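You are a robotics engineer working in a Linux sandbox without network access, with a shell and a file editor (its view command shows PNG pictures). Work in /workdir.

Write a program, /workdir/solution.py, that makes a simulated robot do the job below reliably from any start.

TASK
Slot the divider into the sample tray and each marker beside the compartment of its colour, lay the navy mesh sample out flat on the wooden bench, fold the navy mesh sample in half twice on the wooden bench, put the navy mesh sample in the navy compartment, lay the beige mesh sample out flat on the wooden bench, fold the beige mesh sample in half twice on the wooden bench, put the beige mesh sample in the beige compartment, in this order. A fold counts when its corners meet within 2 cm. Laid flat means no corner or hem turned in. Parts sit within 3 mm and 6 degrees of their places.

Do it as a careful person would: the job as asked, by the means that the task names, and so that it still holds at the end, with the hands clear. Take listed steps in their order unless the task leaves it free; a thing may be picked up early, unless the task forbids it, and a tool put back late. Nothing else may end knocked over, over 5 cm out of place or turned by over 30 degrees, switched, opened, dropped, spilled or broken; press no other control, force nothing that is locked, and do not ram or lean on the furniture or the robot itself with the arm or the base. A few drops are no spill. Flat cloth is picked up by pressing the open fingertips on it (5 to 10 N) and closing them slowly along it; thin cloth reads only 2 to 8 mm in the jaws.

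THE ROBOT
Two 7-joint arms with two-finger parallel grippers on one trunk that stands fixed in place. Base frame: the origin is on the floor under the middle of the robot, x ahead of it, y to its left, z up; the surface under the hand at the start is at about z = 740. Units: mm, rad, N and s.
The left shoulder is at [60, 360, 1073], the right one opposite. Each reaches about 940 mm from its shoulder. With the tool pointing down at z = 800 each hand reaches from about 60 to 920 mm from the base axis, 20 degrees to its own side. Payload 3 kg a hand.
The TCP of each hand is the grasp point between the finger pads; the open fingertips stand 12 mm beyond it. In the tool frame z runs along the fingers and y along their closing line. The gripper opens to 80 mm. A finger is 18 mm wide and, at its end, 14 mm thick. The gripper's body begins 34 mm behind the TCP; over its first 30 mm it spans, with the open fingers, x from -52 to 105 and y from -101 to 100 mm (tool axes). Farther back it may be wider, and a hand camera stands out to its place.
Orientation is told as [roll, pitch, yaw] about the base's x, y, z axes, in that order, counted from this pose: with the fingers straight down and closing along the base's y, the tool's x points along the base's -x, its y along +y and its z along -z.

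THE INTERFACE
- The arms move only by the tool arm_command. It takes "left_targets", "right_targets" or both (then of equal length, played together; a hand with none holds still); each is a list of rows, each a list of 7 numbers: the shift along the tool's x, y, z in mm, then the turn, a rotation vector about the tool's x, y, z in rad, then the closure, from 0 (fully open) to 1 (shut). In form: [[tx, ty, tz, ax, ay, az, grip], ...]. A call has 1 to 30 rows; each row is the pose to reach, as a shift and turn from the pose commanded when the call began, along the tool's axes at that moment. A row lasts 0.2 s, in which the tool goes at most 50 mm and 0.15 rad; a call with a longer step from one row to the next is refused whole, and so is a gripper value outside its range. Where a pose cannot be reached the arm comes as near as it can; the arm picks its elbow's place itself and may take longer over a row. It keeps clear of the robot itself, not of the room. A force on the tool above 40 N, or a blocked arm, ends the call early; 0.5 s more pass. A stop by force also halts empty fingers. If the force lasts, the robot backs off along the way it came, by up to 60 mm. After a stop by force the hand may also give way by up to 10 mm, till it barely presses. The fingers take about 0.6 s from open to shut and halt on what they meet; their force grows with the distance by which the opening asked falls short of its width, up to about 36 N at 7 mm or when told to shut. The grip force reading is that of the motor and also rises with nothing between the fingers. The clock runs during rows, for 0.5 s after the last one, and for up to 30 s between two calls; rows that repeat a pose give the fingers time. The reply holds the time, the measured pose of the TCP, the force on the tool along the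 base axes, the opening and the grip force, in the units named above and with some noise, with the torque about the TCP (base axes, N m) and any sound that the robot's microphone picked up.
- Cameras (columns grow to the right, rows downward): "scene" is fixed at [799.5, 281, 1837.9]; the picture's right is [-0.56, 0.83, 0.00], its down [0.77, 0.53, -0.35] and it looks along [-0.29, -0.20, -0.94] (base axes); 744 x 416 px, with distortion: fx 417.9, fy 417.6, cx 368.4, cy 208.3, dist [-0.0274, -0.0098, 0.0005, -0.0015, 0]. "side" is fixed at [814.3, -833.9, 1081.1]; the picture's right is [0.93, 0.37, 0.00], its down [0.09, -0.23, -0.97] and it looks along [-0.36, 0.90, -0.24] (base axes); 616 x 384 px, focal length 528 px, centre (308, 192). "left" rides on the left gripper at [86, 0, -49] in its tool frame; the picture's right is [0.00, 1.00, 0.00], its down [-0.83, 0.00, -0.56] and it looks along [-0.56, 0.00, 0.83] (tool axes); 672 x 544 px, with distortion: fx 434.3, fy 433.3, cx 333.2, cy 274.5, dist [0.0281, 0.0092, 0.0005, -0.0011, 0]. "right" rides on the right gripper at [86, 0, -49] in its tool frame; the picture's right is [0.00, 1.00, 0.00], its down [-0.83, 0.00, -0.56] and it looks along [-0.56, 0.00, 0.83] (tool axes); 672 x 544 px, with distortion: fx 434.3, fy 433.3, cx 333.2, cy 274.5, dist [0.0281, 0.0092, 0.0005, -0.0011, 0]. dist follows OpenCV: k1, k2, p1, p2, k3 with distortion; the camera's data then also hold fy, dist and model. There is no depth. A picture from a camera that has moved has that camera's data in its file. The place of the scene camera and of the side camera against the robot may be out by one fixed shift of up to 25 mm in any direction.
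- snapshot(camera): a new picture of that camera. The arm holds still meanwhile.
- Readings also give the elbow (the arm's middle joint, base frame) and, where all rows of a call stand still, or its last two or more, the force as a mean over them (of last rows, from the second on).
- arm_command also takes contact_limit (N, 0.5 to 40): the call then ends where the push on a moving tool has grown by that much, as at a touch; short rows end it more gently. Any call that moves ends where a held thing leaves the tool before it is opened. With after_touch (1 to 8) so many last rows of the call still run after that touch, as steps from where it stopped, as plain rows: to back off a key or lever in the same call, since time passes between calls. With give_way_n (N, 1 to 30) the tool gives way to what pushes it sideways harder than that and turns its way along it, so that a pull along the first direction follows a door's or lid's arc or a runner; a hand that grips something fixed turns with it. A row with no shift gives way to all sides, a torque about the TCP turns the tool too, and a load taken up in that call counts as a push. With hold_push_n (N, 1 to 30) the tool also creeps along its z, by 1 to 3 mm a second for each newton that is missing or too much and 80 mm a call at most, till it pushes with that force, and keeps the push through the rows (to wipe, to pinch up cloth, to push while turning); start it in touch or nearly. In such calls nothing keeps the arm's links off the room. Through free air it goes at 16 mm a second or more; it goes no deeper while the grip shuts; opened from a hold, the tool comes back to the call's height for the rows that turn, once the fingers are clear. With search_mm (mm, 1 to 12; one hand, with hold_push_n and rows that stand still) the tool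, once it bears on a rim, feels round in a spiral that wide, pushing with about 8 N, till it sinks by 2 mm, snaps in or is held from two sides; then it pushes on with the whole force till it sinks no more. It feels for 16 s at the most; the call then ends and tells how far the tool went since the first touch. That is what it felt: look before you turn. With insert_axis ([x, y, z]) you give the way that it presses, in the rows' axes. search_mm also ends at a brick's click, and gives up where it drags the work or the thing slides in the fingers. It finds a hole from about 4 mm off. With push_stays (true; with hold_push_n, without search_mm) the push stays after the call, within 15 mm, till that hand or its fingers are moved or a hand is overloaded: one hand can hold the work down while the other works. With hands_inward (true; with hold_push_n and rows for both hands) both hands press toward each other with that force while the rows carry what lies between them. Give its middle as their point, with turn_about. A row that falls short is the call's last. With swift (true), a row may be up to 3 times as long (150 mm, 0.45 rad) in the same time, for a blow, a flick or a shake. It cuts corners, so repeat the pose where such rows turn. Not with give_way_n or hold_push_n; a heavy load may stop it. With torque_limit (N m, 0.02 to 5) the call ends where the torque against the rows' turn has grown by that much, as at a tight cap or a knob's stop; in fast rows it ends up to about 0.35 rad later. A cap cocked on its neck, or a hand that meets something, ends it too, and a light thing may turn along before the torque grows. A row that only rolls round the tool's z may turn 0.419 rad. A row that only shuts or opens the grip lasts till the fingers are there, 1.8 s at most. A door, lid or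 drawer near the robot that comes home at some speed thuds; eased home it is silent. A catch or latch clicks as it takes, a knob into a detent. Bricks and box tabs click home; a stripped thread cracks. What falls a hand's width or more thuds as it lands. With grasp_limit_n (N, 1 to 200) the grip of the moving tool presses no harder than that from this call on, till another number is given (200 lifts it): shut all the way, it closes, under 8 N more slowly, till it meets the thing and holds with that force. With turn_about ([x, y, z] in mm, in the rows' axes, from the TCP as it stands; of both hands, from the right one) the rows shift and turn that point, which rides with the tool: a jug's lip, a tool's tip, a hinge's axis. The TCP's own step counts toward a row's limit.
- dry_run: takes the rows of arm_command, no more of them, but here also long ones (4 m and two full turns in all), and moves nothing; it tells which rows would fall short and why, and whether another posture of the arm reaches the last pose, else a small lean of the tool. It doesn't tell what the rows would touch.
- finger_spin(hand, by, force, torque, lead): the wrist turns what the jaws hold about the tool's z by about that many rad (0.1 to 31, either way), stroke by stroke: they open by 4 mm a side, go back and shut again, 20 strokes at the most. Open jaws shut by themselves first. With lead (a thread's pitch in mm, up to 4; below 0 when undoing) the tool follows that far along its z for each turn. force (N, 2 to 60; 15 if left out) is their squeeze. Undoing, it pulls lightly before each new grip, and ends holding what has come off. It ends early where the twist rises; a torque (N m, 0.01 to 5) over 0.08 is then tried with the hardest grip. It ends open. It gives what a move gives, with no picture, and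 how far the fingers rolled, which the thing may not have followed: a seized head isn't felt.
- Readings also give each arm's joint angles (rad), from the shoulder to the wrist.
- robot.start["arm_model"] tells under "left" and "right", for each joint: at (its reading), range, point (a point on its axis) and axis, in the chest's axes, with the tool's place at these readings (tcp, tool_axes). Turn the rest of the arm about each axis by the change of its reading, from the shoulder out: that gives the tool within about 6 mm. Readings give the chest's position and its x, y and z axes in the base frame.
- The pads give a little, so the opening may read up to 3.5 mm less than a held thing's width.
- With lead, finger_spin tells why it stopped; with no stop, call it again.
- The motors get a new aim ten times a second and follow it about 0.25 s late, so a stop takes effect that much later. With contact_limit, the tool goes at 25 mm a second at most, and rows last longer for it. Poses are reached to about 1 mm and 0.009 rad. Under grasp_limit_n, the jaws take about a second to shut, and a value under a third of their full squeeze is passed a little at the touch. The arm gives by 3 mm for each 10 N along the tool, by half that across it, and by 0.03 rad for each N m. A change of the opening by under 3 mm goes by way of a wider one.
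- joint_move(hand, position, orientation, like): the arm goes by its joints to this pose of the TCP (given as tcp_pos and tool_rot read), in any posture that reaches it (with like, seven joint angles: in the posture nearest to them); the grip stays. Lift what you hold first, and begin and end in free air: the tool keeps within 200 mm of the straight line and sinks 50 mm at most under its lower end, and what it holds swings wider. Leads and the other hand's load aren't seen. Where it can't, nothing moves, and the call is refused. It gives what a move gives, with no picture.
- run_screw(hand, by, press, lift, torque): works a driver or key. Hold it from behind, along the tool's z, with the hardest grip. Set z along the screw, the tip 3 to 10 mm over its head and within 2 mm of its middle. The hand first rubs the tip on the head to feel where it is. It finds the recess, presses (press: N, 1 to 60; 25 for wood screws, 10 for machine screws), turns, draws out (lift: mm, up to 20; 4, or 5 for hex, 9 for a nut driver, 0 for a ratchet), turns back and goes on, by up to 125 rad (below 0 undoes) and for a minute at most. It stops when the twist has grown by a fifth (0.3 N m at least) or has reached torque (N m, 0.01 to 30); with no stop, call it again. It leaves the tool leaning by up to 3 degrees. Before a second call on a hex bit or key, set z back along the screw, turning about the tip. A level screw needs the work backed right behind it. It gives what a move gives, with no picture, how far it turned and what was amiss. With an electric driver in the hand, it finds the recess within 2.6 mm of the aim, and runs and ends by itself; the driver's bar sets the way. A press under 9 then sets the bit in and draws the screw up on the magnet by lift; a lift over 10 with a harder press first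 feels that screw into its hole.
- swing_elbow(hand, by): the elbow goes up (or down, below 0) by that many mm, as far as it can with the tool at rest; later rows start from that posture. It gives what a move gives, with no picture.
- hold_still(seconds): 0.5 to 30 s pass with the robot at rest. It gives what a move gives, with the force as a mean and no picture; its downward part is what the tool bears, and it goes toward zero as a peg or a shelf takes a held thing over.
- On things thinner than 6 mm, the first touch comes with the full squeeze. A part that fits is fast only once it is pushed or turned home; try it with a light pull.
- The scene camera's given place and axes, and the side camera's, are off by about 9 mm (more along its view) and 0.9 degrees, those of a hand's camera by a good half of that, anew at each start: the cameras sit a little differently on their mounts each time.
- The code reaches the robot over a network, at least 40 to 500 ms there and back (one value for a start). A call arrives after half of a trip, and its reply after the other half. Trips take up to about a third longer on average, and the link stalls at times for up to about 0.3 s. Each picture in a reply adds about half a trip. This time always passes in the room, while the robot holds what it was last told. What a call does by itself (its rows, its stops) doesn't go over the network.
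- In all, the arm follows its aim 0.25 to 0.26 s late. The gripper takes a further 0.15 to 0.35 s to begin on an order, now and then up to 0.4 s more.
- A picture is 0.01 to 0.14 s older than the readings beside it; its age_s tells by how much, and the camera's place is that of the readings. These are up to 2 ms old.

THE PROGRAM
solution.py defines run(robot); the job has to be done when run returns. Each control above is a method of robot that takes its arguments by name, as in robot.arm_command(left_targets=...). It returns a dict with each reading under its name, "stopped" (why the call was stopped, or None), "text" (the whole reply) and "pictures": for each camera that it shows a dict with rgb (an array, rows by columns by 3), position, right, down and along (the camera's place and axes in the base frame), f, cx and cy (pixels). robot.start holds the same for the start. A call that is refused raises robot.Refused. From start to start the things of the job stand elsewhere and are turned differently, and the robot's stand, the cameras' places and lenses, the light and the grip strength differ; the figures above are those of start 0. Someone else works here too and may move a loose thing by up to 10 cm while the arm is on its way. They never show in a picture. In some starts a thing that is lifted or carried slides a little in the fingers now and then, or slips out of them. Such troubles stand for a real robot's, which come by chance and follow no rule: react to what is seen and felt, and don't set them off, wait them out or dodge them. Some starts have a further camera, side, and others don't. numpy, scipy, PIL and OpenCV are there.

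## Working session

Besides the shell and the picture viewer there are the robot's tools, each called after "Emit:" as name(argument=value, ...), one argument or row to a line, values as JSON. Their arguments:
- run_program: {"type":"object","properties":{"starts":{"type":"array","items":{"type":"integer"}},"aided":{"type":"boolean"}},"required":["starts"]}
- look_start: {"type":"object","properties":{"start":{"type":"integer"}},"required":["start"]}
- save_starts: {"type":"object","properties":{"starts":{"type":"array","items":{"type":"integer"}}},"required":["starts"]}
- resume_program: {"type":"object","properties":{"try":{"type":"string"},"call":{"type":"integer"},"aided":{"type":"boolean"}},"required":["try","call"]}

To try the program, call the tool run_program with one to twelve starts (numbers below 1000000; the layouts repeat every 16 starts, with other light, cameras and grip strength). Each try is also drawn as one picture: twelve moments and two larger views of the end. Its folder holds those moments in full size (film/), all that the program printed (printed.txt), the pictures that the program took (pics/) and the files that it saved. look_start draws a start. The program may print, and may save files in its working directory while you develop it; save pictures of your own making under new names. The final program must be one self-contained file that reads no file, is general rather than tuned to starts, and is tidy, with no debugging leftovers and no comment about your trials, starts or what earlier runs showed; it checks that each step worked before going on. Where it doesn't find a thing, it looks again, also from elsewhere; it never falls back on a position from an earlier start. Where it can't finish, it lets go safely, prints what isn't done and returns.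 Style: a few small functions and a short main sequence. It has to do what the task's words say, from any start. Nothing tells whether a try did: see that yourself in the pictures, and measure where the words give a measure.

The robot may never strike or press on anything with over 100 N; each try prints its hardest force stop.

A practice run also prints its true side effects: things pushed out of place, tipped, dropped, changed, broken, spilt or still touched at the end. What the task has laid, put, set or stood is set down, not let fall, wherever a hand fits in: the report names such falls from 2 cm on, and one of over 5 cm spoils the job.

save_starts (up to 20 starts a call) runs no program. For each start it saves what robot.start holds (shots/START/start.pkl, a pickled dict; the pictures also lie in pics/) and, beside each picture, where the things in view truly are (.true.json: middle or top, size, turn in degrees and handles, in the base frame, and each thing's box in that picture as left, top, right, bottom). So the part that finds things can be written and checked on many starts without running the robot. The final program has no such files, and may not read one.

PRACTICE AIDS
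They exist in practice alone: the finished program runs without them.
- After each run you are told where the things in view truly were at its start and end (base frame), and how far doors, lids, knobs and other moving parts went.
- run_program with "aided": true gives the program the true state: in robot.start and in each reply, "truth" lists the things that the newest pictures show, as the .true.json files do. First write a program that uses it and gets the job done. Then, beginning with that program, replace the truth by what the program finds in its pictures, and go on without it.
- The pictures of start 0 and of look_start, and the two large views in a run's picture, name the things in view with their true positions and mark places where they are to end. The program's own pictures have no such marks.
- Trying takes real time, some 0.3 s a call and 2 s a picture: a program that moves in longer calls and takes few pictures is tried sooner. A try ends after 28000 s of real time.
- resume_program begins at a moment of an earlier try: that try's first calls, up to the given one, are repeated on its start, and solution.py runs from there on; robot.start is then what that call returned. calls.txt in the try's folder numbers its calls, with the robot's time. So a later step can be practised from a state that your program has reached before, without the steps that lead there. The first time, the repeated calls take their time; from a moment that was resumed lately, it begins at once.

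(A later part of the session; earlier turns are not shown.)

```bash
cd /workdir; sed -n 275,385p fin/70_fold.py; cat fin/10_arms.py
```

```text
        for goal in (self.middle + [80, 0, 0], self.middle, None, None):
            hands = self.holding()
            for hand in HANDS:
                if hand not in hands and arms.gap[hand] < 40:
                    arms.move(hand, gap=80)
                    arms.park(hand)
            if not hands:
                return
            between = np.mean([arms.pos(hand) for hand in hands], 0)
            shift = at(between if goal is None else goal, BENCH + 32) - between
            if arms.glide({hand: [(arms.pos(hand) + shift * [0.8, 0.8, 0.5],), (arms.pos(hand) + shift,)] for hand in hands}, step=25) \
                    and all(arms.pos(hand)[2] < BENCH + 45 for hand in hands):
                break
        self.release(hands)

    # ------------------------------------------------------------ both hands together

    def width(self):
        return span(self.arms.pos("left"), self.arms.pos("right"))

    def sweep(self, way, width, aside=0, step=32, **options):
        """Takes both hands, side by side, through places given from the middle of the bare place, outward and up."""
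        self.arms.glide({hand: [(self.middle + [x, aside + SIDE[hand] * width / 2, z], self.grips[hand]) for x, z in way] for hand in HANDS},
                        step=step, **options)
        return len(self.holding()) == 2 and all(abs(self.arms.pos(hand)[2] - BENCH - way[-1][1]) < 12 for hand in HANDS)

    def hang(self, pinches, place, most, aside=0):
        """Lifts the cloth in both hands and draws it taut, up to a width; returns how far apart they are, or 0 if one lost it."""
        arms, width = self.arms, self.width()
        start, angle = (arms.pos("left") + arms.pos("right")) / 2, bearing(arms.pos("left") - arms.pos("right"))
        shift, turn, ways = self.middle + [place[0], aside, place[1]] - start, wrap(np.pi / 2 - angle), {}
        for hand, pinch in pinches.items():
            yaw = 0 if abs(pinch.yaw + turn) < 0.5 else pinch.yaw + turn
            ways[hand] = [(start + shift * [u, u, rise] + heading(angle + turn * u) * SIDE[hand] * width / 2,
                           spin([0, self.lean * u, 0]) @ tool(pinch.yaw + (yaw - pinch.yaw) * u, self.lean * np.cos(pinch.yaw) * (1 - u)))
                          for u, rise in ((0, 0.1), (0.3, 0.45), (0.65, 0.8), (1, 1))]
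            self.grips[hand] = ways[hand][-1][1]
        held = arms.glide(ways, step=32) and len(self.holding()) == 2
        if held and most > width + 3:
            held = self.sweep([place], most, aside, step=4, contact_limit=2.5)
            width = self.width() - 5 * bool(arms.now["stopped"])
        return width if held else 0

    def land(self, middle, along, forward, width, floor):
        """Brings a long hem down to just over its place and lets it go there."""
        axes = self.grip(bearing(along) - np.pi / 2)

        def pose(hand, height, short):
            return at(middle + along * SIDE[hand] * width / 2 - forward * short, floor + height) - axes[:, 2] * TIP, axes

        self.arms.glide({hand: [pose(hand, *step) for step in ((56, 20), (39, 9), (36, 7))] for hand in HANDS}, step=8)
        self.let_spring({hand: along * SIDE[hand] for hand in HANDS}, floor)

    # ------------------------------------------------------------ laying flat

    def hem_pinches(self, sample, ways, missed=()):
        """Pinches for the ends of a long hem, and the first of these ways (1 is outward) that it can be laid by it."""
        for way in ways:
            for a, b in sample.long_hems():
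                (left, left_leg), (right, right_leg) = [(a, 0), (b, 1)][::-way]
                yaw = wrap(bearing(left.point - right.point) - np.pi / 2)
                pinches = {"left": corner_pinch(left, left_leg, yaw), "right": corner_pinch(right, right_leg, yaw)}
                fresh = all(sum(span(pinch.point, spot) < 20 for spot in missed) < 2 for pinch in pinches.values())
                if abs(yaw) < 1.3 and fresh and self.can_pinch(pinches) and self.keeps_arms_apart(pinches):
                    return pinches, way
        return None, 0

    def first_workable(self, pairs):
        """The first pair of pinches that the two hands can make together, or None."""
        far, close = {hand: [] for hand in HANDS}, []
        for pair in pairs:
            pair = sorted(pair, key=lambda pinch: -pinch.point[1])
            way = pair[0].point - pair[1].point
            if way[1] < 0.3 * span(way) or any(span(way, other) < 12 for other in close) \
                    or any(span(pinch.point, spot) < 12 for hand, pinch in zip(HANDS, pair) for spot in far[hand]):
                continue
            pair = {hand: pinch._replace(yaw=wrap(pinch.yaw, np.pi, bearing(way) - np.pi / 2 - 0.6 * SIDE[hand]))
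                    for hand, pinch in zip(HANDS, pair)}
            room = span(*(pinch.point + pinch.slide for pinch in pair.values()))
            if room > 10 + sum(bulk(pinch.yaw, -SIDE[hand] * unit(way)) for hand, pinch in pair.items()):
                failing = [hand for hand in HANDS if not self.can_pinch({hand: pair[hand]})]
                if failing:
                    far[failing[0]].append(pair[failing[0]].point)
                elif self.keeps_arms_apart(pair):
                    return pair
                else:
                    close.append(way)
        return None

    def drag(self, sample, colour, missed, shake_out):
        """Draws the sample by one hand onto the bare place: along the bench, or after lifting it till it hangs.

        Returns the place of the pinch if that missed.
        """
        arms, way = self.arms, self.middle - sample.middle
        low = way[1] < 205 and (span(way) > 150 or not shake_out) and not sample.is_stack()
        way = unit(way) if span(way) > 150 else heading(self.random.choice([-1, 1]) * np.pi / 2)
        force, reading = (6, ANY) if len(missed) > 1 else (3.5 if sample.is_folded() else 6, ANY if low else SINGLE)
        if sample.is_stack():
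            way, force, reading = vec(0, -1, 0), (5, 4, 7)[len(missed) % 3], FEW
        goal = at(self.middle + [0, 25, 0] + way * [100, 170, 0], BENCH + 28)
        for _, pinch in sorted(all_pinches(sample, missed), key=lambda choice: -choice[1].point @ way * low - choice[0])[:60]:
            for hand in sorted(HANDS, key=lambda hand: span(arms.shoulder(hand), pinch.point)):
                if self.can_pinch({hand: pinch}) and arms.reaches(hand, goal, self.grip(pinch.yaw)):
                    if not self.pinch({hand: pinch}, colour, force, reading):
                        return [pinch.point]
                    start = arms.pos(hand)
                    middle = [start + UP * 20, vec(goal[0], start[1], BENCH + 55)] if low else \
                        [start + UP * 400, at(self.middle - way * [60, 190, 0], BENCH + 440)]
                    if arms.glide({hand: [(pos,) for pos in (*middle, goal)]}, step=30) and arms.pos(hand)[2] < BENCH + 45:
                        self.release([hand])
# ---------------------------------------------------------------- arms

class Arms:
    """Moves the hands to poses in the base frame and keeps the newest readings."""

    def __init__(self, robot):
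        self.robot = robot
        self.now = robot.start
        self.chest = np.array(robot.start["chest position"])
        self.model = robot.start["arm_model"]
        self.gap = {hand: min(80.0, robot.start[hand + "_grip_width"]) for hand in HANDS}
        self.lens = {hand: np.zeros(6) for hand in HANDS}
        self.parking = {hand: vec(400, 690 * SIDE[hand], BENCH + 380) for hand in HANDS}

    def pos(self, hand):
        return np.array(self.now[hand + "_tcp_pos"])

    def axes(self, hand):
        roll, pitch, yaw = self.now[hand + "_tool_rot"]
        return tool(yaw, pitch, roll)

    def width(self, hand):
        return self.now[hand + "_grip_width"]

    def weight(self, hand):
        self.now = self.robot.hold_still(seconds=1.0)
        return -self.now.get(hand + "_mean force", self.now[hand + "_contact_force"])[2]

    def shoulder(self, hand):
        return self.chest + self.model[hand]["point"][1]

    def forward(self, hand, joints, links=7):
        """The pose of the hand at these joint angles; with fewer links, the place of the joint after them."""
        model = self.model[hand]
        pos, axes = np.array([*model["point"], model["tcp"]][links]), np.array(model["tool_axes"]).T
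        for i in reversed(range(links)):
            turn = spin(np.multiply(model["axis"][i], joints[i] - model["at"][i]))
            pos, axes = turn @ (pos - model["point"][i]) + model["point"][i], turn @ axes
        return pos + self.chest, axes

    def posture(self, hand, pos, axes):
        """Elbow-up joint angles for a pose, well inside their ranges and with the elbow clear of the trunk, or None."""
        low, high = np.array(self.model[hand]["range"]).T + [[0.12], [-0.12]]
        low[3] = 0.6
        swing = -SIDE[hand] * bearing(pos - self.shoulder(hand))
        roll = wrap(SIDE[hand] * (bearing(axes[:, 1]) - np.pi / 2) + swing, middle=(low[6] + high[6]) / 2)
        joints = easy = np.clip([swing, 0.3, 0, 1.9, 0, 1.0, roll], low + 0.01, high - 0.01)

        def misfit(joints, stiffness):
            p, a = self.forward(hand, joints)
            return np.r_[p - pos, 200 * cv2.Rodrigues(a @ axes.T)[0].ravel(), (joints - easy) * [1, .1, 1.5, .1, 1, .1, .1] * stiffness]

        for stiffness in (30, 1):
            fit = least_squares(misfit, joints, bounds=(low, high), max_nfev=20, ftol=1e-3, args=[stiffness])
            joints = fit.x
        return joints if np.linalg.norm(fit.fun[:6]) < 2 and span(self.forward(hand, joints, 3)[0]) > 185 else None

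    def reaches(self, hand, pos, axes):
        return self.posture(hand, pos, axes) is not None

    def apart(self, poses):
        """The least distance between the middle lines of the two forearms and wrists, at poses that they reach."""
        lines = []
        for hand, (pos, axes) in poses.items():
            joints = self.posture(hand, pos, axes)
            chain = [self.forward(hand, joints, links)[0] for links in (3, 5, 6)] + [pos - 100 * axes[:, 2]]
            lines.append(np.linspace(chain[:-1], chain[1:], 12).reshape(-1, 3))
        return np.linalg.norm(lines[0][:, None] - lines[1], axis=2).min()

    def glide(self, ways, step=35, rows=1, **options):
        """Takes each hand through its list of (position, axes, gap); what is None or left out stays."""
        poses = {hand: [(self.pos(hand), self.axes(hand), self.gap[hand])] for hand in ways}
        for leg in zip(*ways.values()):
            starts = [poses[hand][-1] for hand in ways]
            ends = [[old if new is None else new for old, new in zip(start, (*goal, None, None))]
                    for start, goal in zip(starts, leg)]
            turns = [turn_of(a[1].T @ b[1]) for a, b in zip(starts, ends)]
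            count = int(np.ceil(max(rows, *[np.linalg.norm(turn) / 0.14 for turn in turns],
                                    *[np.linalg.norm(b[0] - a[0]) / step for a, b in zip(starts, ends)])))
            for hand, a, b, turn in zip(ways, starts, ends, turns):
                poses[hand] += [(a[0] + (b[0] - a[0]) * u, a[1] @ spin(turn * u), a[2] + (b[2] - a[2]) * u)
                                for u in np.arange(1, count + 1) / count]
        for first in range(0, len(poses[hand]) - 1, 30):
            targets = {}
            for hand, path in poses.items():
                origin, frame, _ = path[first]
                targets[hand + "_targets"] = [
                    [*(frame.T @ (p - origin)).tolist(), *turn_of(frame.T @ a).tolist(), float(np.clip(1 - gap / 80, 0, 1))]
                    for p, a, gap in path[first + 1:first + 31]]
                self.gap[hand] = path[first:first + 31][-1][2]
            self.now = self.robot.arm_command(**targets, **options)
            if self.now["stopped"]:
                return False
        return True

    def move(self, hand, pos=None, axes=None, gap=None, **options):
        return self.glide({hand: [(pos, axes, gap)]}, **options)

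    def settle(self, hand, pos, axes):
        """Moves to a pose, and again while it is off by over a millimetre."""
        for _ in range(3):
            if not self.move(hand, pos, axes, step=20, rows=3) or np.linalg.norm(pos - self.pos(hand)) < 1:
                break

    def touch(self, hand, pos, axes=None, limit=4):
        """Moves gently toward a pose; tells whether it met something on the way."""
        return not self.move(hand, pos, axes, step=5, contact_limit=limit)

    def carry(self, hand, pos, axes):
        """Goes straight to a pose; the hand turns the way round that its wrist allows."""
        start, joints = self.pos(hand), np.array(self.now[hand + "_joint angles"])
        change = self.posture(hand, pos, axes)
        if change is None:
            return False
        way = [(start + (pos - start) * u, self.forward(hand, joints + (change - joints) * u)[1]) for u in (1 / 3, 2 / 3)]
        return self.glide({hand: way + [(pos, axes)]}, step=30) and np.linalg.norm(pos - self.pos(hand)) < 15

    def travel(self, hand, pos, axes):
        """Goes through free air to a pose, and arrives with the elbow up."""
        joints = self.posture(hand, pos, axes)
        if joints is None:
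            return False
        if self.pos(hand)[2] < BENCH + 170:
            self.move(hand, at(self.pos(hand), BENCH + 180))
        above = at(pos, max(pos[2], BENCH + 180))
        angles = Rotation.from_matrix(axes * [-1, 1, -1]).as_euler("xyz")
        try:
            self.now = self.robot.joint_move(hand=hand, position=above.tolist(), orientation=angles.tolist(),
                                             like=joints.tolist())
        except self.robot.Refused:
            return False
        if above[2] > pos[2]:
            self.move(hand, pos, axes)
        return np.linalg.norm(pos - self.pos(hand)) < 15

    def park(self, hand):
        if np.linalg.norm(self.pos(hand) - self.parking[hand]) > 30:
            self.travel(hand, self.parking[hand], tool(0.3 * SIDE[hand]))

    def photo(self, hand):
        return View(self.robot.snapshot(camera=hand)["pictures"][hand], self.lens[hand])

    def look(self, hand, spot, distance, tilt=0.2, yaw=0.0):
        """A picture of a spot; the view slants more and more till the arm can take it."""
        for slant in np.arange(tilt, 1.0, 0.1):
            axes = tool(yaw, LENS_PITCH - slant - 0.13)
            camera = spot + distance * (UP * np.cos(slant) - heading(yaw) * np.sin(slant))
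            if self.travel(hand, camera - axes @ LENS, axes):
                self.now = self.robot.hold_still(seconds=0.5)
                return self.photo(hand)
        return None

    def scan(self, hand, spot, distance, tilt=0.12, yaw=0.0):
        """Three pictures of a spot from places close together, for heights; none if the arm can't take them."""
        views = [self.look(hand, spot, distance, tilt, yaw)]
        if not views[0]:
            return []
        start = self.pos(hand)
        for step in ([-0.06, -0.03, 0], [-0.05, 0.17, 0]):
            self.glide({hand: [(start + yawed(yaw) @ step * distance,), (None,)]}, rows=2)
            views.append(self.photo(hand))
        return views
```

```bash
cd /workdir; cat fin/60_cloth.py; ls; ls runs 2>/dev/null | tail -30
```

```text
# ---------------------------------------------------------------- seeing the samples

LONG, SHORT = 378.0, 291.0      # a sample's hems
PITCH = 5.6                     # from thread to thread of its weave


def grown(mask, by):
    """A mask widened by so many pixels, or narrowed if that is below 0."""
    disc = cv2.getStructuringElement(cv2.MORPH_ELLIPSE, (2 * abs(by) + 1,) * 2)
    return (cv2.dilate if by > 0 else cv2.erode)(mask.astype(np.uint8), disc) > 0


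def largest(mask):
    labels, _ = ndimage.label(mask)
    return mask & (labels == np.bincount(labels[mask], minlength=1).argmax())


def unit(direction):
    return heading(bearing(direction))


class Corner(NamedTuple):
    point: np.ndarray
    legs: np.ndarray        # along its two edges; the second is a quarter turn to the left of the first
    clear: float            # how far from the corner the cloth is smooth and its edges straight
    run: int                # its place along the outline, which runs anticlockwise
    smooth: np.ndarray      # for each leg, whether a pinch along it would find smooth cloth


class Sample:
    """A mesh sample as one picture shows it, redrawn from straight above at a pixel for each millimetre."""

    def __init__(self, views, colour, centre, reach=330, z=BENCH + 3):
        self.views, view = views, views[0]
        self.origin, steps = vec(centre[0] - reach, centre[1] - reach, z), np.arange(2 * reach)
        pixels = view.pixels(self.origin + lattice(steps, steps, [0])).reshape(2 * reach, -1, 2).astype(np.float32)
        self.seen = view.shows(pixels)
        rgb = blur(view.rgb, 0.4 * view.inner[0, 0] / np.linalg.norm(view.place - at(centre, z)))
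        rgb = np.clip(cv2.remap(rgb, pixels, None, cv2.INTER_CUBIC, borderMode=cv2.BORDER_REPLICATE), 0, 255)
        self.tone = np.log((rgb + 12) / (280 - rgb))
        self.weave, self.twist, bare = self.find_weave()
        blueness = blur(np.log((rgb[..., 2] + 12) / (rgb[..., 0] + 12)), 2)
        blue = blueness - np.median(blueness[bare] if bare.any() else blueness) > 0.56
        self.mask = self.find_mask(grown(blue, -2) if colour == "navy" else ~grown(blue, 6), bare | (blue != (colour == "navy")))
        self.area = self.mask.sum()
        if self.area:
            ring = max(cv2.findContours(self.mask.astype(np.uint8), cv2.RETR_EXTERNAL, cv2.CHAIN_APPROX_NONE)[0], key=len)[:, 0]
            run = np.r_[0, np.cumsum(np.linalg.norm(np.diff(ring, axis=0), axis=1))]
            self.outline = self.origin + np.stack([np.interp(np.arange(run[-1]), run, k) for k in (ring[:, 1], ring[:, 0], 0 * run)], 1)
            self.middle = self.origin + [*ndimage.center_of_mass(self.mask), 0]
            self.cut = self.value(ndimage.binary_erosion(self.seen, iterations=12), self.outline) < 0.5
            self.whole = not self.cut.any()
        self.corners = self.find_corners() if self.area > 2000 else []

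    def value(self, image, points):
        return sample(image.astype(np.float32), (points - self.origin)[..., 1::-1])

    def box(self):
        """The least rectangle round the outline: its middle, its axes and its sides, the longer first."""
        middle, sides, degrees = cv2.minAreaRect(self.outline[:, :2].astype(np.float32))
        angle = wrap(np.radians(degrees) + (sides[0] < sides[1]) * np.pi / 2, np.pi, np.pi / 2)
        return at(middle, BENCH), heading(angle), heading(angle - np.pi / 2), max(sides), min(sides)

    def is_flat(self):
        """Whether it shows four corners, its hems at full length between them, its full area and no hump."""
        corners = np.array([corner.point for corner in self.corners])
        if len(corners) != 4:
            return False
        hems = np.sort(np.linalg.norm(corners - np.roll(corners, 1, 0), axis=1))
        humps = grown(self.height > np.median(self.height[self.mask]) + 11, -5)
        return np.abs(hems - [SHORT, SHORT, LONG, LONG]).max() < 16 and self.area > 0.97 * LONG * SHORT and not humps.any()

    def is_folded(self):
        """Whether it is a rectangle of half its area or less."""
        *_, length, width = self.box()
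        return 0.8 * length * width < self.area < 0.6 * LONG * SHORT

    def is_stack(self):
        return self.is_folded() and self.area < 0.33 * LONG * SHORT

    def is_heaped(self):
        return self.area < 0.7 * LONG * SHORT

    def twist_at(self, points):
        """The direction of the weave at these points, up to a quarter turn."""
        return np.arctan2(*(self.value(part(4 * self.twist), points) for part in (np.sin, np.cos))) / 4

    def squared(self, point, legs):
        """The legs of a corner, turned to run with the weave there."""
        turns = self.twist_at(point + lattice(*[np.arange(25, 70, 5)] * 2) @ legs) - bearing(legs[0])
        return legs @ yawed(np.median(wrap(turns, np.pi / 2))).T

    def outer_corner(self, point, legs):
        """The corner near a point that all layers together make, or None."""
        rim = (self.outline[~self.cut] - point) @ legs.T
        rim = rim[(abs(rim) < 45).all(1)]
        return at(point + np.percentile(rim, 8, axis=0) @ legs, self.origin[2]) if len(rim) > 40 else None

    def sides(self, point, legs):
        """How far the outline reaches from a corner, along each of its legs."""
        rim = (self.outline - point) @ legs.T
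        return vec(*(rim[abs(rim[:, 1 - k] - 35) < 20, k].max(initial=0) for k in (0, 1)))

    def lifted(self, points, inward=0):
        """The true places of points of the drawing, going by the heights there or a step inward."""
        eye, z = self.views[0].camera()[0], self.value(self.height, points + inward)[..., None]
        return eye + (points - eye) * (z - eye[2]) / (self.origin[2] - eye[2])

    def top_corner(self, point, legs):
        """The top layer's corner near a point: the innermost place where two breaks in the weave meet squarely, or None."""
        steps, view = np.arange(-35, 90, 0.5), self.views[0]
        points = at(point, self.origin[2]) + lattice(steps, steps).reshape(len(steps), -1, 2) @ legs
        # Where pale cloth is overexposed, its weave shows only in blue, and unevenly.
        glaring = np.mean(sample(view.rgb.max(2), view.pixels(points[-110:, -110:])) > 250) > 0.1
        grey = view.tone.min(2) if glaring else view.tone.mean(2)

        def pattern(shift):
            image = sample(grey, view.pixels(points + shift))
            return image - blur(image, 5)

        here, insets, score = pattern(0), lattice(*[np.arange(-25, 50)] * 2), 1
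        power = blur(here ** 2, 6)
        power = np.maximum(np.median(power[-110:, -110:]), 0.6 * glaring * power) + 1e-9
        for order in (1, -1):
            sigmas, shifts = (6, 2)[::order], lattice(np.arange(4, 7, 0.25), np.arange(-2, 3) * 0.4) @ legs[::order]
            breaks = np.min([cv2.GaussianBlur((here - pattern(shift)) ** 2, (0, 0), sigmas[0], None, sigmas[1]) for shift in shifts], 0)
            breaks = np.sqrt(breaks / power)
            breaks = np.clip(breaks - np.median(breaks[-110:, -110:]), 0, 0.55)
            lines = np.arange(4, 37, 4)[:, None] * lattice(np.linspace(-0.3, 0.3, 7), [1])[:, None, ::order]
            score = np.minimum(score, sample(breaks, 2 * (insets[:, None, None] + lines + 35)[..., ::-1]).mean(2).max(1))
        found = insets[score > 0.44]
        if not len(found):
            return None
        inset = found[found.sum(1) > found.sum(1).max() - 3].mean(0) - 2.5
        return self.lifted(at(point, self.origin[2]) + inset @ legs, 7 * legs.sum(0))

    def is_hem(self, start, length):
        """Whether a stretch of the outline runs with the weave and lies low, as a hem does and a fold does not."""
        runs = start + np.arange(20, length - 20, 5)
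        ahead, behind = (self.outline[(runs + step) % len(self.outline)] for step in (10, -10))
        inside, angles = (ahead + behind) / 2 + np.cross(UP, ahead - behind) * 0.7, np.arctan2(*(ahead - behind).T[1::-1])
        along = abs(wrap(self.twist_at(inside) - angles, np.pi / 2)) < 0.2
        return along.mean() > 0.75 and np.percentile(self.value(self.height, inside), 35) < BENCH + 13

    def long_hems(self):
        """Pairs of corners with a long hem between them; seen from that hem, the left one comes first."""
        pairs = [(a, b, (b.run - a.run) % len(self.outline)) for a, b in zip(self.corners, self.corners[1:] + self.corners[:1])]
        return [(a, b) for a, b, length in pairs if -55 < length - LONG < 45 and a.smooth[0] and b.smooth[1] and self.is_hem(a.run, length)]

    def smooth(self, points, directions, reach):
        """Which of these lines, given by their middles, run over one layer of smooth cloth."""
        lines = points[:, None] + directions[:, None] * np.linspace(-reach, reach, 13)[:, None]
        twist = np.hypot(*(self.value(part(4 * self.twist), lines).mean(1) for part in (np.cos, np.sin)))
        return (self.value(self.weave * self.mask, lines).min(1) > 2) & (twist > 0.8)

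    def threads(self, inset):
        """Long threads that show from end to end: their worth, a smooth place up to inset from each end, and the way inward."""
        field = np.dstack([np.cos(4 * self.twist), np.sin(4 * self.twist), self.weave * self.mask])

        def follow(points, angles):
            cos, sin, weave = np.moveaxis(self.value(field, points), -1, 0)
            return wrap(np.arctan2(sin, cos) / 4, np.pi / 2, angles), weave > 1.6

        seeds = grid(self.middle, 270, 6)
        places = [np.tile(seeds[follow(seeds, 0)[1]], (4, 1))]
        angles, showing = [np.repeat(np.arange(4) * np.pi / 2, len(places[0]) // 4)], []
        for step in range(96 if len(places[0]) else 0):
            angle, woven = follow(places[-1], angles[-1])
            angles.append(angle)
            places.append(places[-1] + 4 * heading(angle))
            showing.append(woven & (abs(angle - angles[max(1, step - 3)]) < 0.15))
        places, angles, threads = np.array(places), np.array(angles[1:]), []
        steps = np.cumprod(showing, 0).sum(0)
        for k in np.flatnonzero(steps > 76):
            spare = np.clip((steps[k] - 65) // 2, 8, inset // 4)
            ends, turned = places[[spare, steps[k] - spare], k], angles[[spare, steps[k] - spare], k]
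            inward = heading(turned + [0, np.pi])
            beside = np.array([ends + inward * ahead + np.cross(inward, UP) * aside for ahead in (0, 24) for aside in (-11, 11)])
            there, woven = follow(beside, turned)
            if woven.all() and abs(there - turned).max() < 0.11:
                threads.append((4 * steps[k] - 150 * np.ptp(angles[:steps[k], k]), self.lifted(ends), inward))
        return threads

    @cached_property
    def depth(self):
        """How far each pixel lies inside the outline."""
        return ndimage.distance_transform_edt(self.mask)

    def sweep_heights(self, levels):
        """How badly the second and the third picture agree with the first at each pixel, were the cloth at each of these heights."""
        eye, costs = self.views[0].camera()[0], []
        for z in levels:
            scale = (z - eye[2]) / (self.origin[2] - eye[2])
            plane = np.c_[[0, scale, 0], [scale, 0, 0], eye + (self.origin - eye) * scale]
            first, *others = (cv2.warpPerspective(view.detail, view.camera()[1] @ (plane - np.outer(view.camera()[0], UP)), self.mask.shape,
                                                  flags=cv2.WARP_INVERSE_MAP | cv2.INTER_CUBIC) for view in self.views)
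            costs.append([blur((other - first) ** 2, 2) for other in others])
        return np.swapaxes(costs, 0, 1)

    @cached_property
    def height(self):
        """The z of the cloth at each pixel: roughly by the nearer picture, which cannot mistake a thread for the next, then by both."""
        levels = np.arange(BENCH - 8, BENCH + 76, 2)
        near, costs = self.sweep_heights(levels)
        costs += near
        rough = levels[np.argmin([blur(cost, 2) + 0.02 * z for z, cost in zip(levels.tolist(), costs + 3 * near)], 0)]
        best = np.argmin([cost + 9 * (abs(rough - z) > 8).astype(np.float32) for z, cost in zip(levels, costs)], 0).clip(1, len(levels) - 2)
        below, here, above = (np.take_along_axis(costs, best[None] + k, 0)[0] for k in (-1, 0, 1))
        height = levels[best] + np.clip((below - above) / (below - 2 * here + above + 1e-6), -2, 2)
        return np.where(self.mask, cv2.medianBlur(height.astype(np.float32), 5), BENCH)

    def find_weave(self):
        """How clearly threads cross at each pixel, their direction up to a quarter turn, and where all is smooth."""
        grey = self.tone.mean(2)
        grey -= blur(grey, 2.5)
        x, y = np.indices(grey.shape, np.float32) * np.float32(2 * np.pi / PITCH)
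        angles, waves = np.arange(12, dtype=np.float32) * np.float32(np.pi / 12), []
        for angle in angles:
            phase = x * np.cos(angle) + y * np.sin(angle)
            waves.append(np.hypot(blur(grey * np.cos(phase), 4), blur(grey * np.sin(phase), 4)))
        waves = np.array(waves)
        crossed, floor = np.minimum(waves[:6], waves[6:]), np.sort(waves, 0)[3]
        noise = np.percentile(floor[self.seen], 30)
        twist = np.angle(np.tensordot(np.exp(4j * angles[:6]), crossed ** 2, 1)) / 4
        return blur(crossed.max(0), 2) / (blur(floor, 3) + 1.3 * noise) * self.seen, twist, self.seen & (waves.max(0) < 5 * noise)

    def find_mask(self, coloured, other):
        """The largest woven patch of the right colour, out to the sharpest edge round it."""
        woven = grown(grown(coloured & (self.weave > 3), -4), 4)
        patch = largest(ndimage.binary_fill_holes(grown(woven, 14)))
        inside = grown(patch, -14) & coloured
        outside = ~grown(patch, 10) | (other & ~grown(inside, 4)) | ~self.seen
        smooth = blur(self.tone, 1.6)
        slope = np.hypot(*(np.linalg.norm(np.gradient(smooth, axis=k), axis=2) for k in (0, 1)))
        cost = (np.sqrt(slope / slope.max()) * 60000).astype(np.uint16)
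        return largest(flood(cost, grown(inside, -4), outside))

    def find_corners(self):
        """The square corners of the outline whose edges run with the weave."""
        ring, corners = self.outline, []
        ahead, behind = np.roll(ring, -25, 0) - ring, np.roll(ring, 25, 0) - ring
        bend = np.linalg.norm(ahead + behind, axis=1) * self.value(self.mask, ring + (ahead + behind) / 4)
        for i in np.flatnonzero((bend > 22) & ~self.cut & (bend == ndimage.maximum_filter1d(bend, 50, mode="wrap"))):
            sides = [ring[(i + way * np.arange(6, 120)) % len(ring)] for way in (1, -1)]
            legs = np.array([unit(side[25:40].mean(0) - side[:15].mean(0)) for side in sides])
            normals = np.cross(UP, legs)[:, :2]
            if abs(legs[0] @ legs[1]) > 0.3:
                continue
            point = at(np.linalg.solve(normals, [normal @ side[:30, :2].mean(0) for normal, side in zip(normals, sides)]), ring[0, 2])
            legs = np.array([heading(bearing(legs.sum(0)) + turn) for turn in (-np.pi / 4, np.pi / 4)])
            twist = self.twist[tuple((point + legs.sum(0) * 20 - self.origin)[:2].astype(int).clip(0, len(self.twist) - 1))]
            straight = [np.argmax(np.r_[abs(np.cross(leg, side - point)[:, 2]) > 3 + np.arange(114) / 8, True]) + 6
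                        for leg, side in zip(legs, sides)]
            steps = lattice(*[np.arange(14, 120, 4)] * 2)
            rough = self.value(self.weave, point + steps @ legs) < 2
            clear = min(*straight, steps[rough].sum(1).min(initial=120))
            if abs(wrap(twist - bearing(legs[0]), np.pi / 2)) < 0.2 and clear > 40:
                smooth = self.smooth(point + [[40, 22], [22, 40]] @ legs, legs, 24)
                corners.append(Corner(self.lifted(point, 10 * legs.sum(0)) if self.views[1:] else point, legs, clear, i, smooth))
        return corners


def flood(cost, inside, outside):
    """Where the flood from inside arrives first, when both floods rise through the costs."""
    for level in np.percentile(cost[~inside & ~outside], np.linspace(4, 100, 25)) if inside.any() else ():
        low = (cost <= level)
        for _ in range(6):
            inside = inside | (grown(inside, 1) & low & ~outside)
            outside = outside | (grown(outside, 1) & low & ~inside)
    return inside


calib.pkl
ci.py
drop.pkl
exp
fake.py
fin
fin_053
final_ok.py
fv.py
inh.py
kv.py
last.sh
lib
lib_033
lib_037
lib_045
lib_046
lib_047
lib_048
lib_050
lib_051
lib_052
mk.sh
mke.sh
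mkf.sh
mont.py
ms.py
pics
pp.py
runs
sd.py
shots
sm.sh
solution.py
sq.py
src
stack5.pkl
start0
state5.pkl
sub.py
sv.py
t0.py
t1.py
t10.py
t11.py
t12.py
t13.py
t14.py
t15.py
t16.py
t17.py
t18.py
t19.py
t2.py
t20.py
t21.py
t22.py
t23.py
t24.py
t25.py
t26.py
t27.py
t28.py
t29.py
t3.py
t30.py
t31.py
t32.py
t33.py
t34.py
t35.py
t36.py
t37.py
t38.py
t39.py
t4.py
t40.py
t41.py
t42.py
t43.py
t44.py
t45.py
t46.py
t47.py
t48.py
t49.py
t5.py
t50.py
t51.py
t52.py
t53.py
t54.py
t55.py
t56.py
t57.py
t58.py
t59.py
t6.py
t60.py
t61.py
t62.py
t7.py
t8.py
t9.py
t_tray.py
v
052_start426
052_start427
052_start435
052_start439
052_start442
052_start443
053_start500
053_start501
053_start502
053_start503
053_start504
053_start505
053_start506
053_start507
053_start508
053_start509
053_start510
053_start511
054_start501
054_start502
054_start503
054_start507
054_start508
054_start511
054_start517
054_start524
054_start527
054_start533
054_start540
054_start543
```

```bash
cd /workdir; grep -h SHUTTLE runs/054_start*/printed.txt | cut -c1-200
```

```text
(no output)
```

```bash
cd /workdir; cat fin/35_tray.py; sed -n 1,60p fin/36_parts.py; sed -n 255,276p fin/70_fold.py
```

```text
# ---------------------------------------------------------------- the tray

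SLOT = {"navy": vec(-100, -120, 16), "beige": vec(100, -120, 16), "divider": vec(0, 31, 6)}
COMPARTMENT = {"navy": vec(-100, 31, 6), "beige": vec(100, 31, 6)}
TRAY_HEIGHT = 30.0
TRAY_RIM = (frame_edges(0, 0, TRAY_HEIGHT, 410, 310, True) + frame_edges(0, 31, TRAY_HEIGHT, 394, 232, False))
TRAY = Shape(TRAY_RIM + [edge for colour in COMPARTMENT for edge in
                         frame_edges(*COMPARTMENT[colour], 40, 120, colour == "beige")
                         + frame_edges(*SLOT[colour][:2], TRAY_HEIGHT, 14.6, 50.6, False)], 6, least=0.08)


def tray_in(view):
    """The tray's pose from one picture, going by its navy label, or None."""
    for least in (0.6, 0.45, 0.33, 0.24):
        _, labels, stats, _ = cv2.connectedComponentsWithStats((view.blue > least).astype(np.uint8))
        for label in np.flatnonzero(stats[1:, 4] > 200) + 1:
            spots = view.on_plane(np.argwhere(labels == label)[:, ::-1], BENCH + 6)[:, :2]
            middle, size, degrees = cv2.minAreaRect(spots.astype(np.float32))
            if 90 < max(size) < 150 and 25 < min(size) < 60:
                axes = yawed(np.radians(degrees) + (size[0] > size[1]) * np.pi / 2 + vec(0, np.pi))
                pose = TRAY.hunt([view], at(middle, BENCH + 6) - axes @ COMPARTMENT["navy"], axes, [6, 6, 5, .01, .01, .03])
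                if TRAY.score([view], *pose) > 0.35:
                    return pose
    return None


def tray_near(view, centre, axes, reach):
    """The tray's pose from one picture, if it is within reach of a given pose, or None."""
    centres, turns = combine(grid(centre, reach, min(8, reach / 2)), yawed(np.arange(-reach, reach + 1, 8) / 200) @ axes)
    best = np.argsort(-Shape(TRAY_RIM, 20).score([view], centres, turns, 1))[:300]
    pose = TRAY.hunt([view], centres[best], turns[best], [3, 3, 0, 0, 0, 0.015])
    return TRAY.fit([view], *pose, [0, 1, 5], signed=True) if TRAY.score([view], *pose) > 0.5 else None


# ---------------------------------------------------------------- the divider and the markers

NAME = {"divider": "divider", "navy": "navy marker", "beige": "beige marker"}
SIZE = {"divider": vec(231, 8, 36), "navy": vec(50, 14, 42), "beige": vec(50, 14, 42)}
STANCES = (np.eye(3), spin([np.pi / 2, 0, 0]), spin([0, np.pi / 2, 0]))


class Box(Shape):
    """A box's shape; it scores low on edges that run on beyond its corners, and a brown one on other colours."""

    def __init__(self, size, spacing, brown=False):
        edges = box_edges(size)
        self.skin = brown and Shape([(size * [-0.48, y, z], size * [0.48, y, z], *[vec(0, 2 * y, 0)] * 2)
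                                     for y in (-0.5, 0.5) for z in (-0.44, -0.25, 0.25, 0.44)], 2 * spacing)
        super().__init__(edges, spacing)
        self.beyond = Shape([(end + way * 5, end + way * 17, *faces) for a, b, *faces in edges
                             for end, way in ((a, (a - b) / np.linalg.norm(a - b)), (b, (b - a) / np.linalg.norm(a - b)))
                             if np.linalg.norm(a - b) > 20], 12)

    def score(self, views, centre, axes, scale=0):
        score = super().score(views, centre, axes, scale) - 0.6 * np.maximum(self.beyond.score(views, centre, axes, scale), 0)
        for view in views if self.skin else ():
            pixels, _, _, seen = self.skin.project(view, centre.reshape(-1, 3), axes.reshape(-1, 3, 3))
            score = score + 0.5 / len(views) * np.squeeze((seen * (sample(view.brown, pixels) - 0.7)).mean(1) * 2)
        return score


BOX = {name: Box(size, size[0] / 12, name == "divider") for name, size in SIZE.items()}


def face_colour(views, name, centre, axes):
    """Blueness and brightness, against the bench, of the faces that a box at this pose would show."""
    blues, lights = [], []
    skin = lattice(*[np.linspace(-1, 1, 6)] * 3)
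    skin = skin[(abs(skin) == 1).sum(1) == 1]
    points, normals = centre + (skin * SIZE[name] / 2) @ axes.T, np.fix(skin) @ axes.T
    for view in views:
        pixels, sight = view.pixels(points), view.place - points
        pixels = pixels[view.shows(pixels) & ((sight * normals).sum(1) > 0.3 * np.linalg.norm(sight, axis=1))]
        blues += list(sample(view.blue, pixels))
        lights += list(sample(view.light, pixels))
    return (np.median(blues), np.median(lights)) if blues else (np.nan, np.nan)


def has_colour(views, name, centre, axes):
    blue, light = face_colour(views, name, centre, axes)
    return {"navy": blue > 0.45, "beige": blue < 0.35 and light > -0.5, "divider": blue < 0.6 and light < -0.15}[name]


def lettering(views, centre, axes):
    """How much rougher a marker's faces are near its top, where the name stands, than lower down."""
    x, z = np.meshgrid(np.arange(-18, 19, 3), [15.5, 13, 10.5, 0, -5, -10, -15])
    total, weights = 0, 0.3
    for view in views:
        sight = (view.place - centre) @ axes
        pixels = view.pixels(centre + np.stack([x, 0 * x + 7 * np.sign(sight[1]), z], -1) @ axes.T)
        rough = abs(np.diff(sample(view.light, pixels))).mean(1)
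        weight = view.shows(pixels).all() * (sight[1] / np.linalg.norm(sight)) ** 2 * 4
        total, weights = total + weight * (rough[:3].mean() - 2 * rough[3:].mean()), weights + weight
    return np.clip(2 * total / weights, -0.25, 0.25)
        arms = self.arms
        hand = next((hand for hand in HANDS if arms.pos(hand)[2] > BENCH + 200 and arms.photo(hand).cloth_at_fingers()), None)
        if not hand:
            return False
        self.check_clock()
        other, out, spot = OTHER[hand], vec(0, SIDE[hand], 0), self.middle + [0, 40, 0]
        arms.park(other)
        arms.travel(hand, spot - out * 170 + UP * 400, tool())
        arms.move(hand, spot + out * 110 + UP * 35, step=25)
        if arms.travel(other, spot - out * 110 + UP * 70, tool()):
            arms.move(other, gap=30)
            arms.touch(other, spot - out * 110, limit=14)
        arms.touch(hand, arms.pos(hand) + out * 40 + UP * 90, limit=self.random.uniform(10, 25))
        self.release([other])
        self.last_seen[colour] = spot
        return True

    def set_down(self):
        """Lays the sample on the bench from wherever the hands hold it, and lets go."""
        arms = self.arms
        for goal in (self.middle + [80, 0, 0], self.middle, None, None):
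            hands = self.holding()
```

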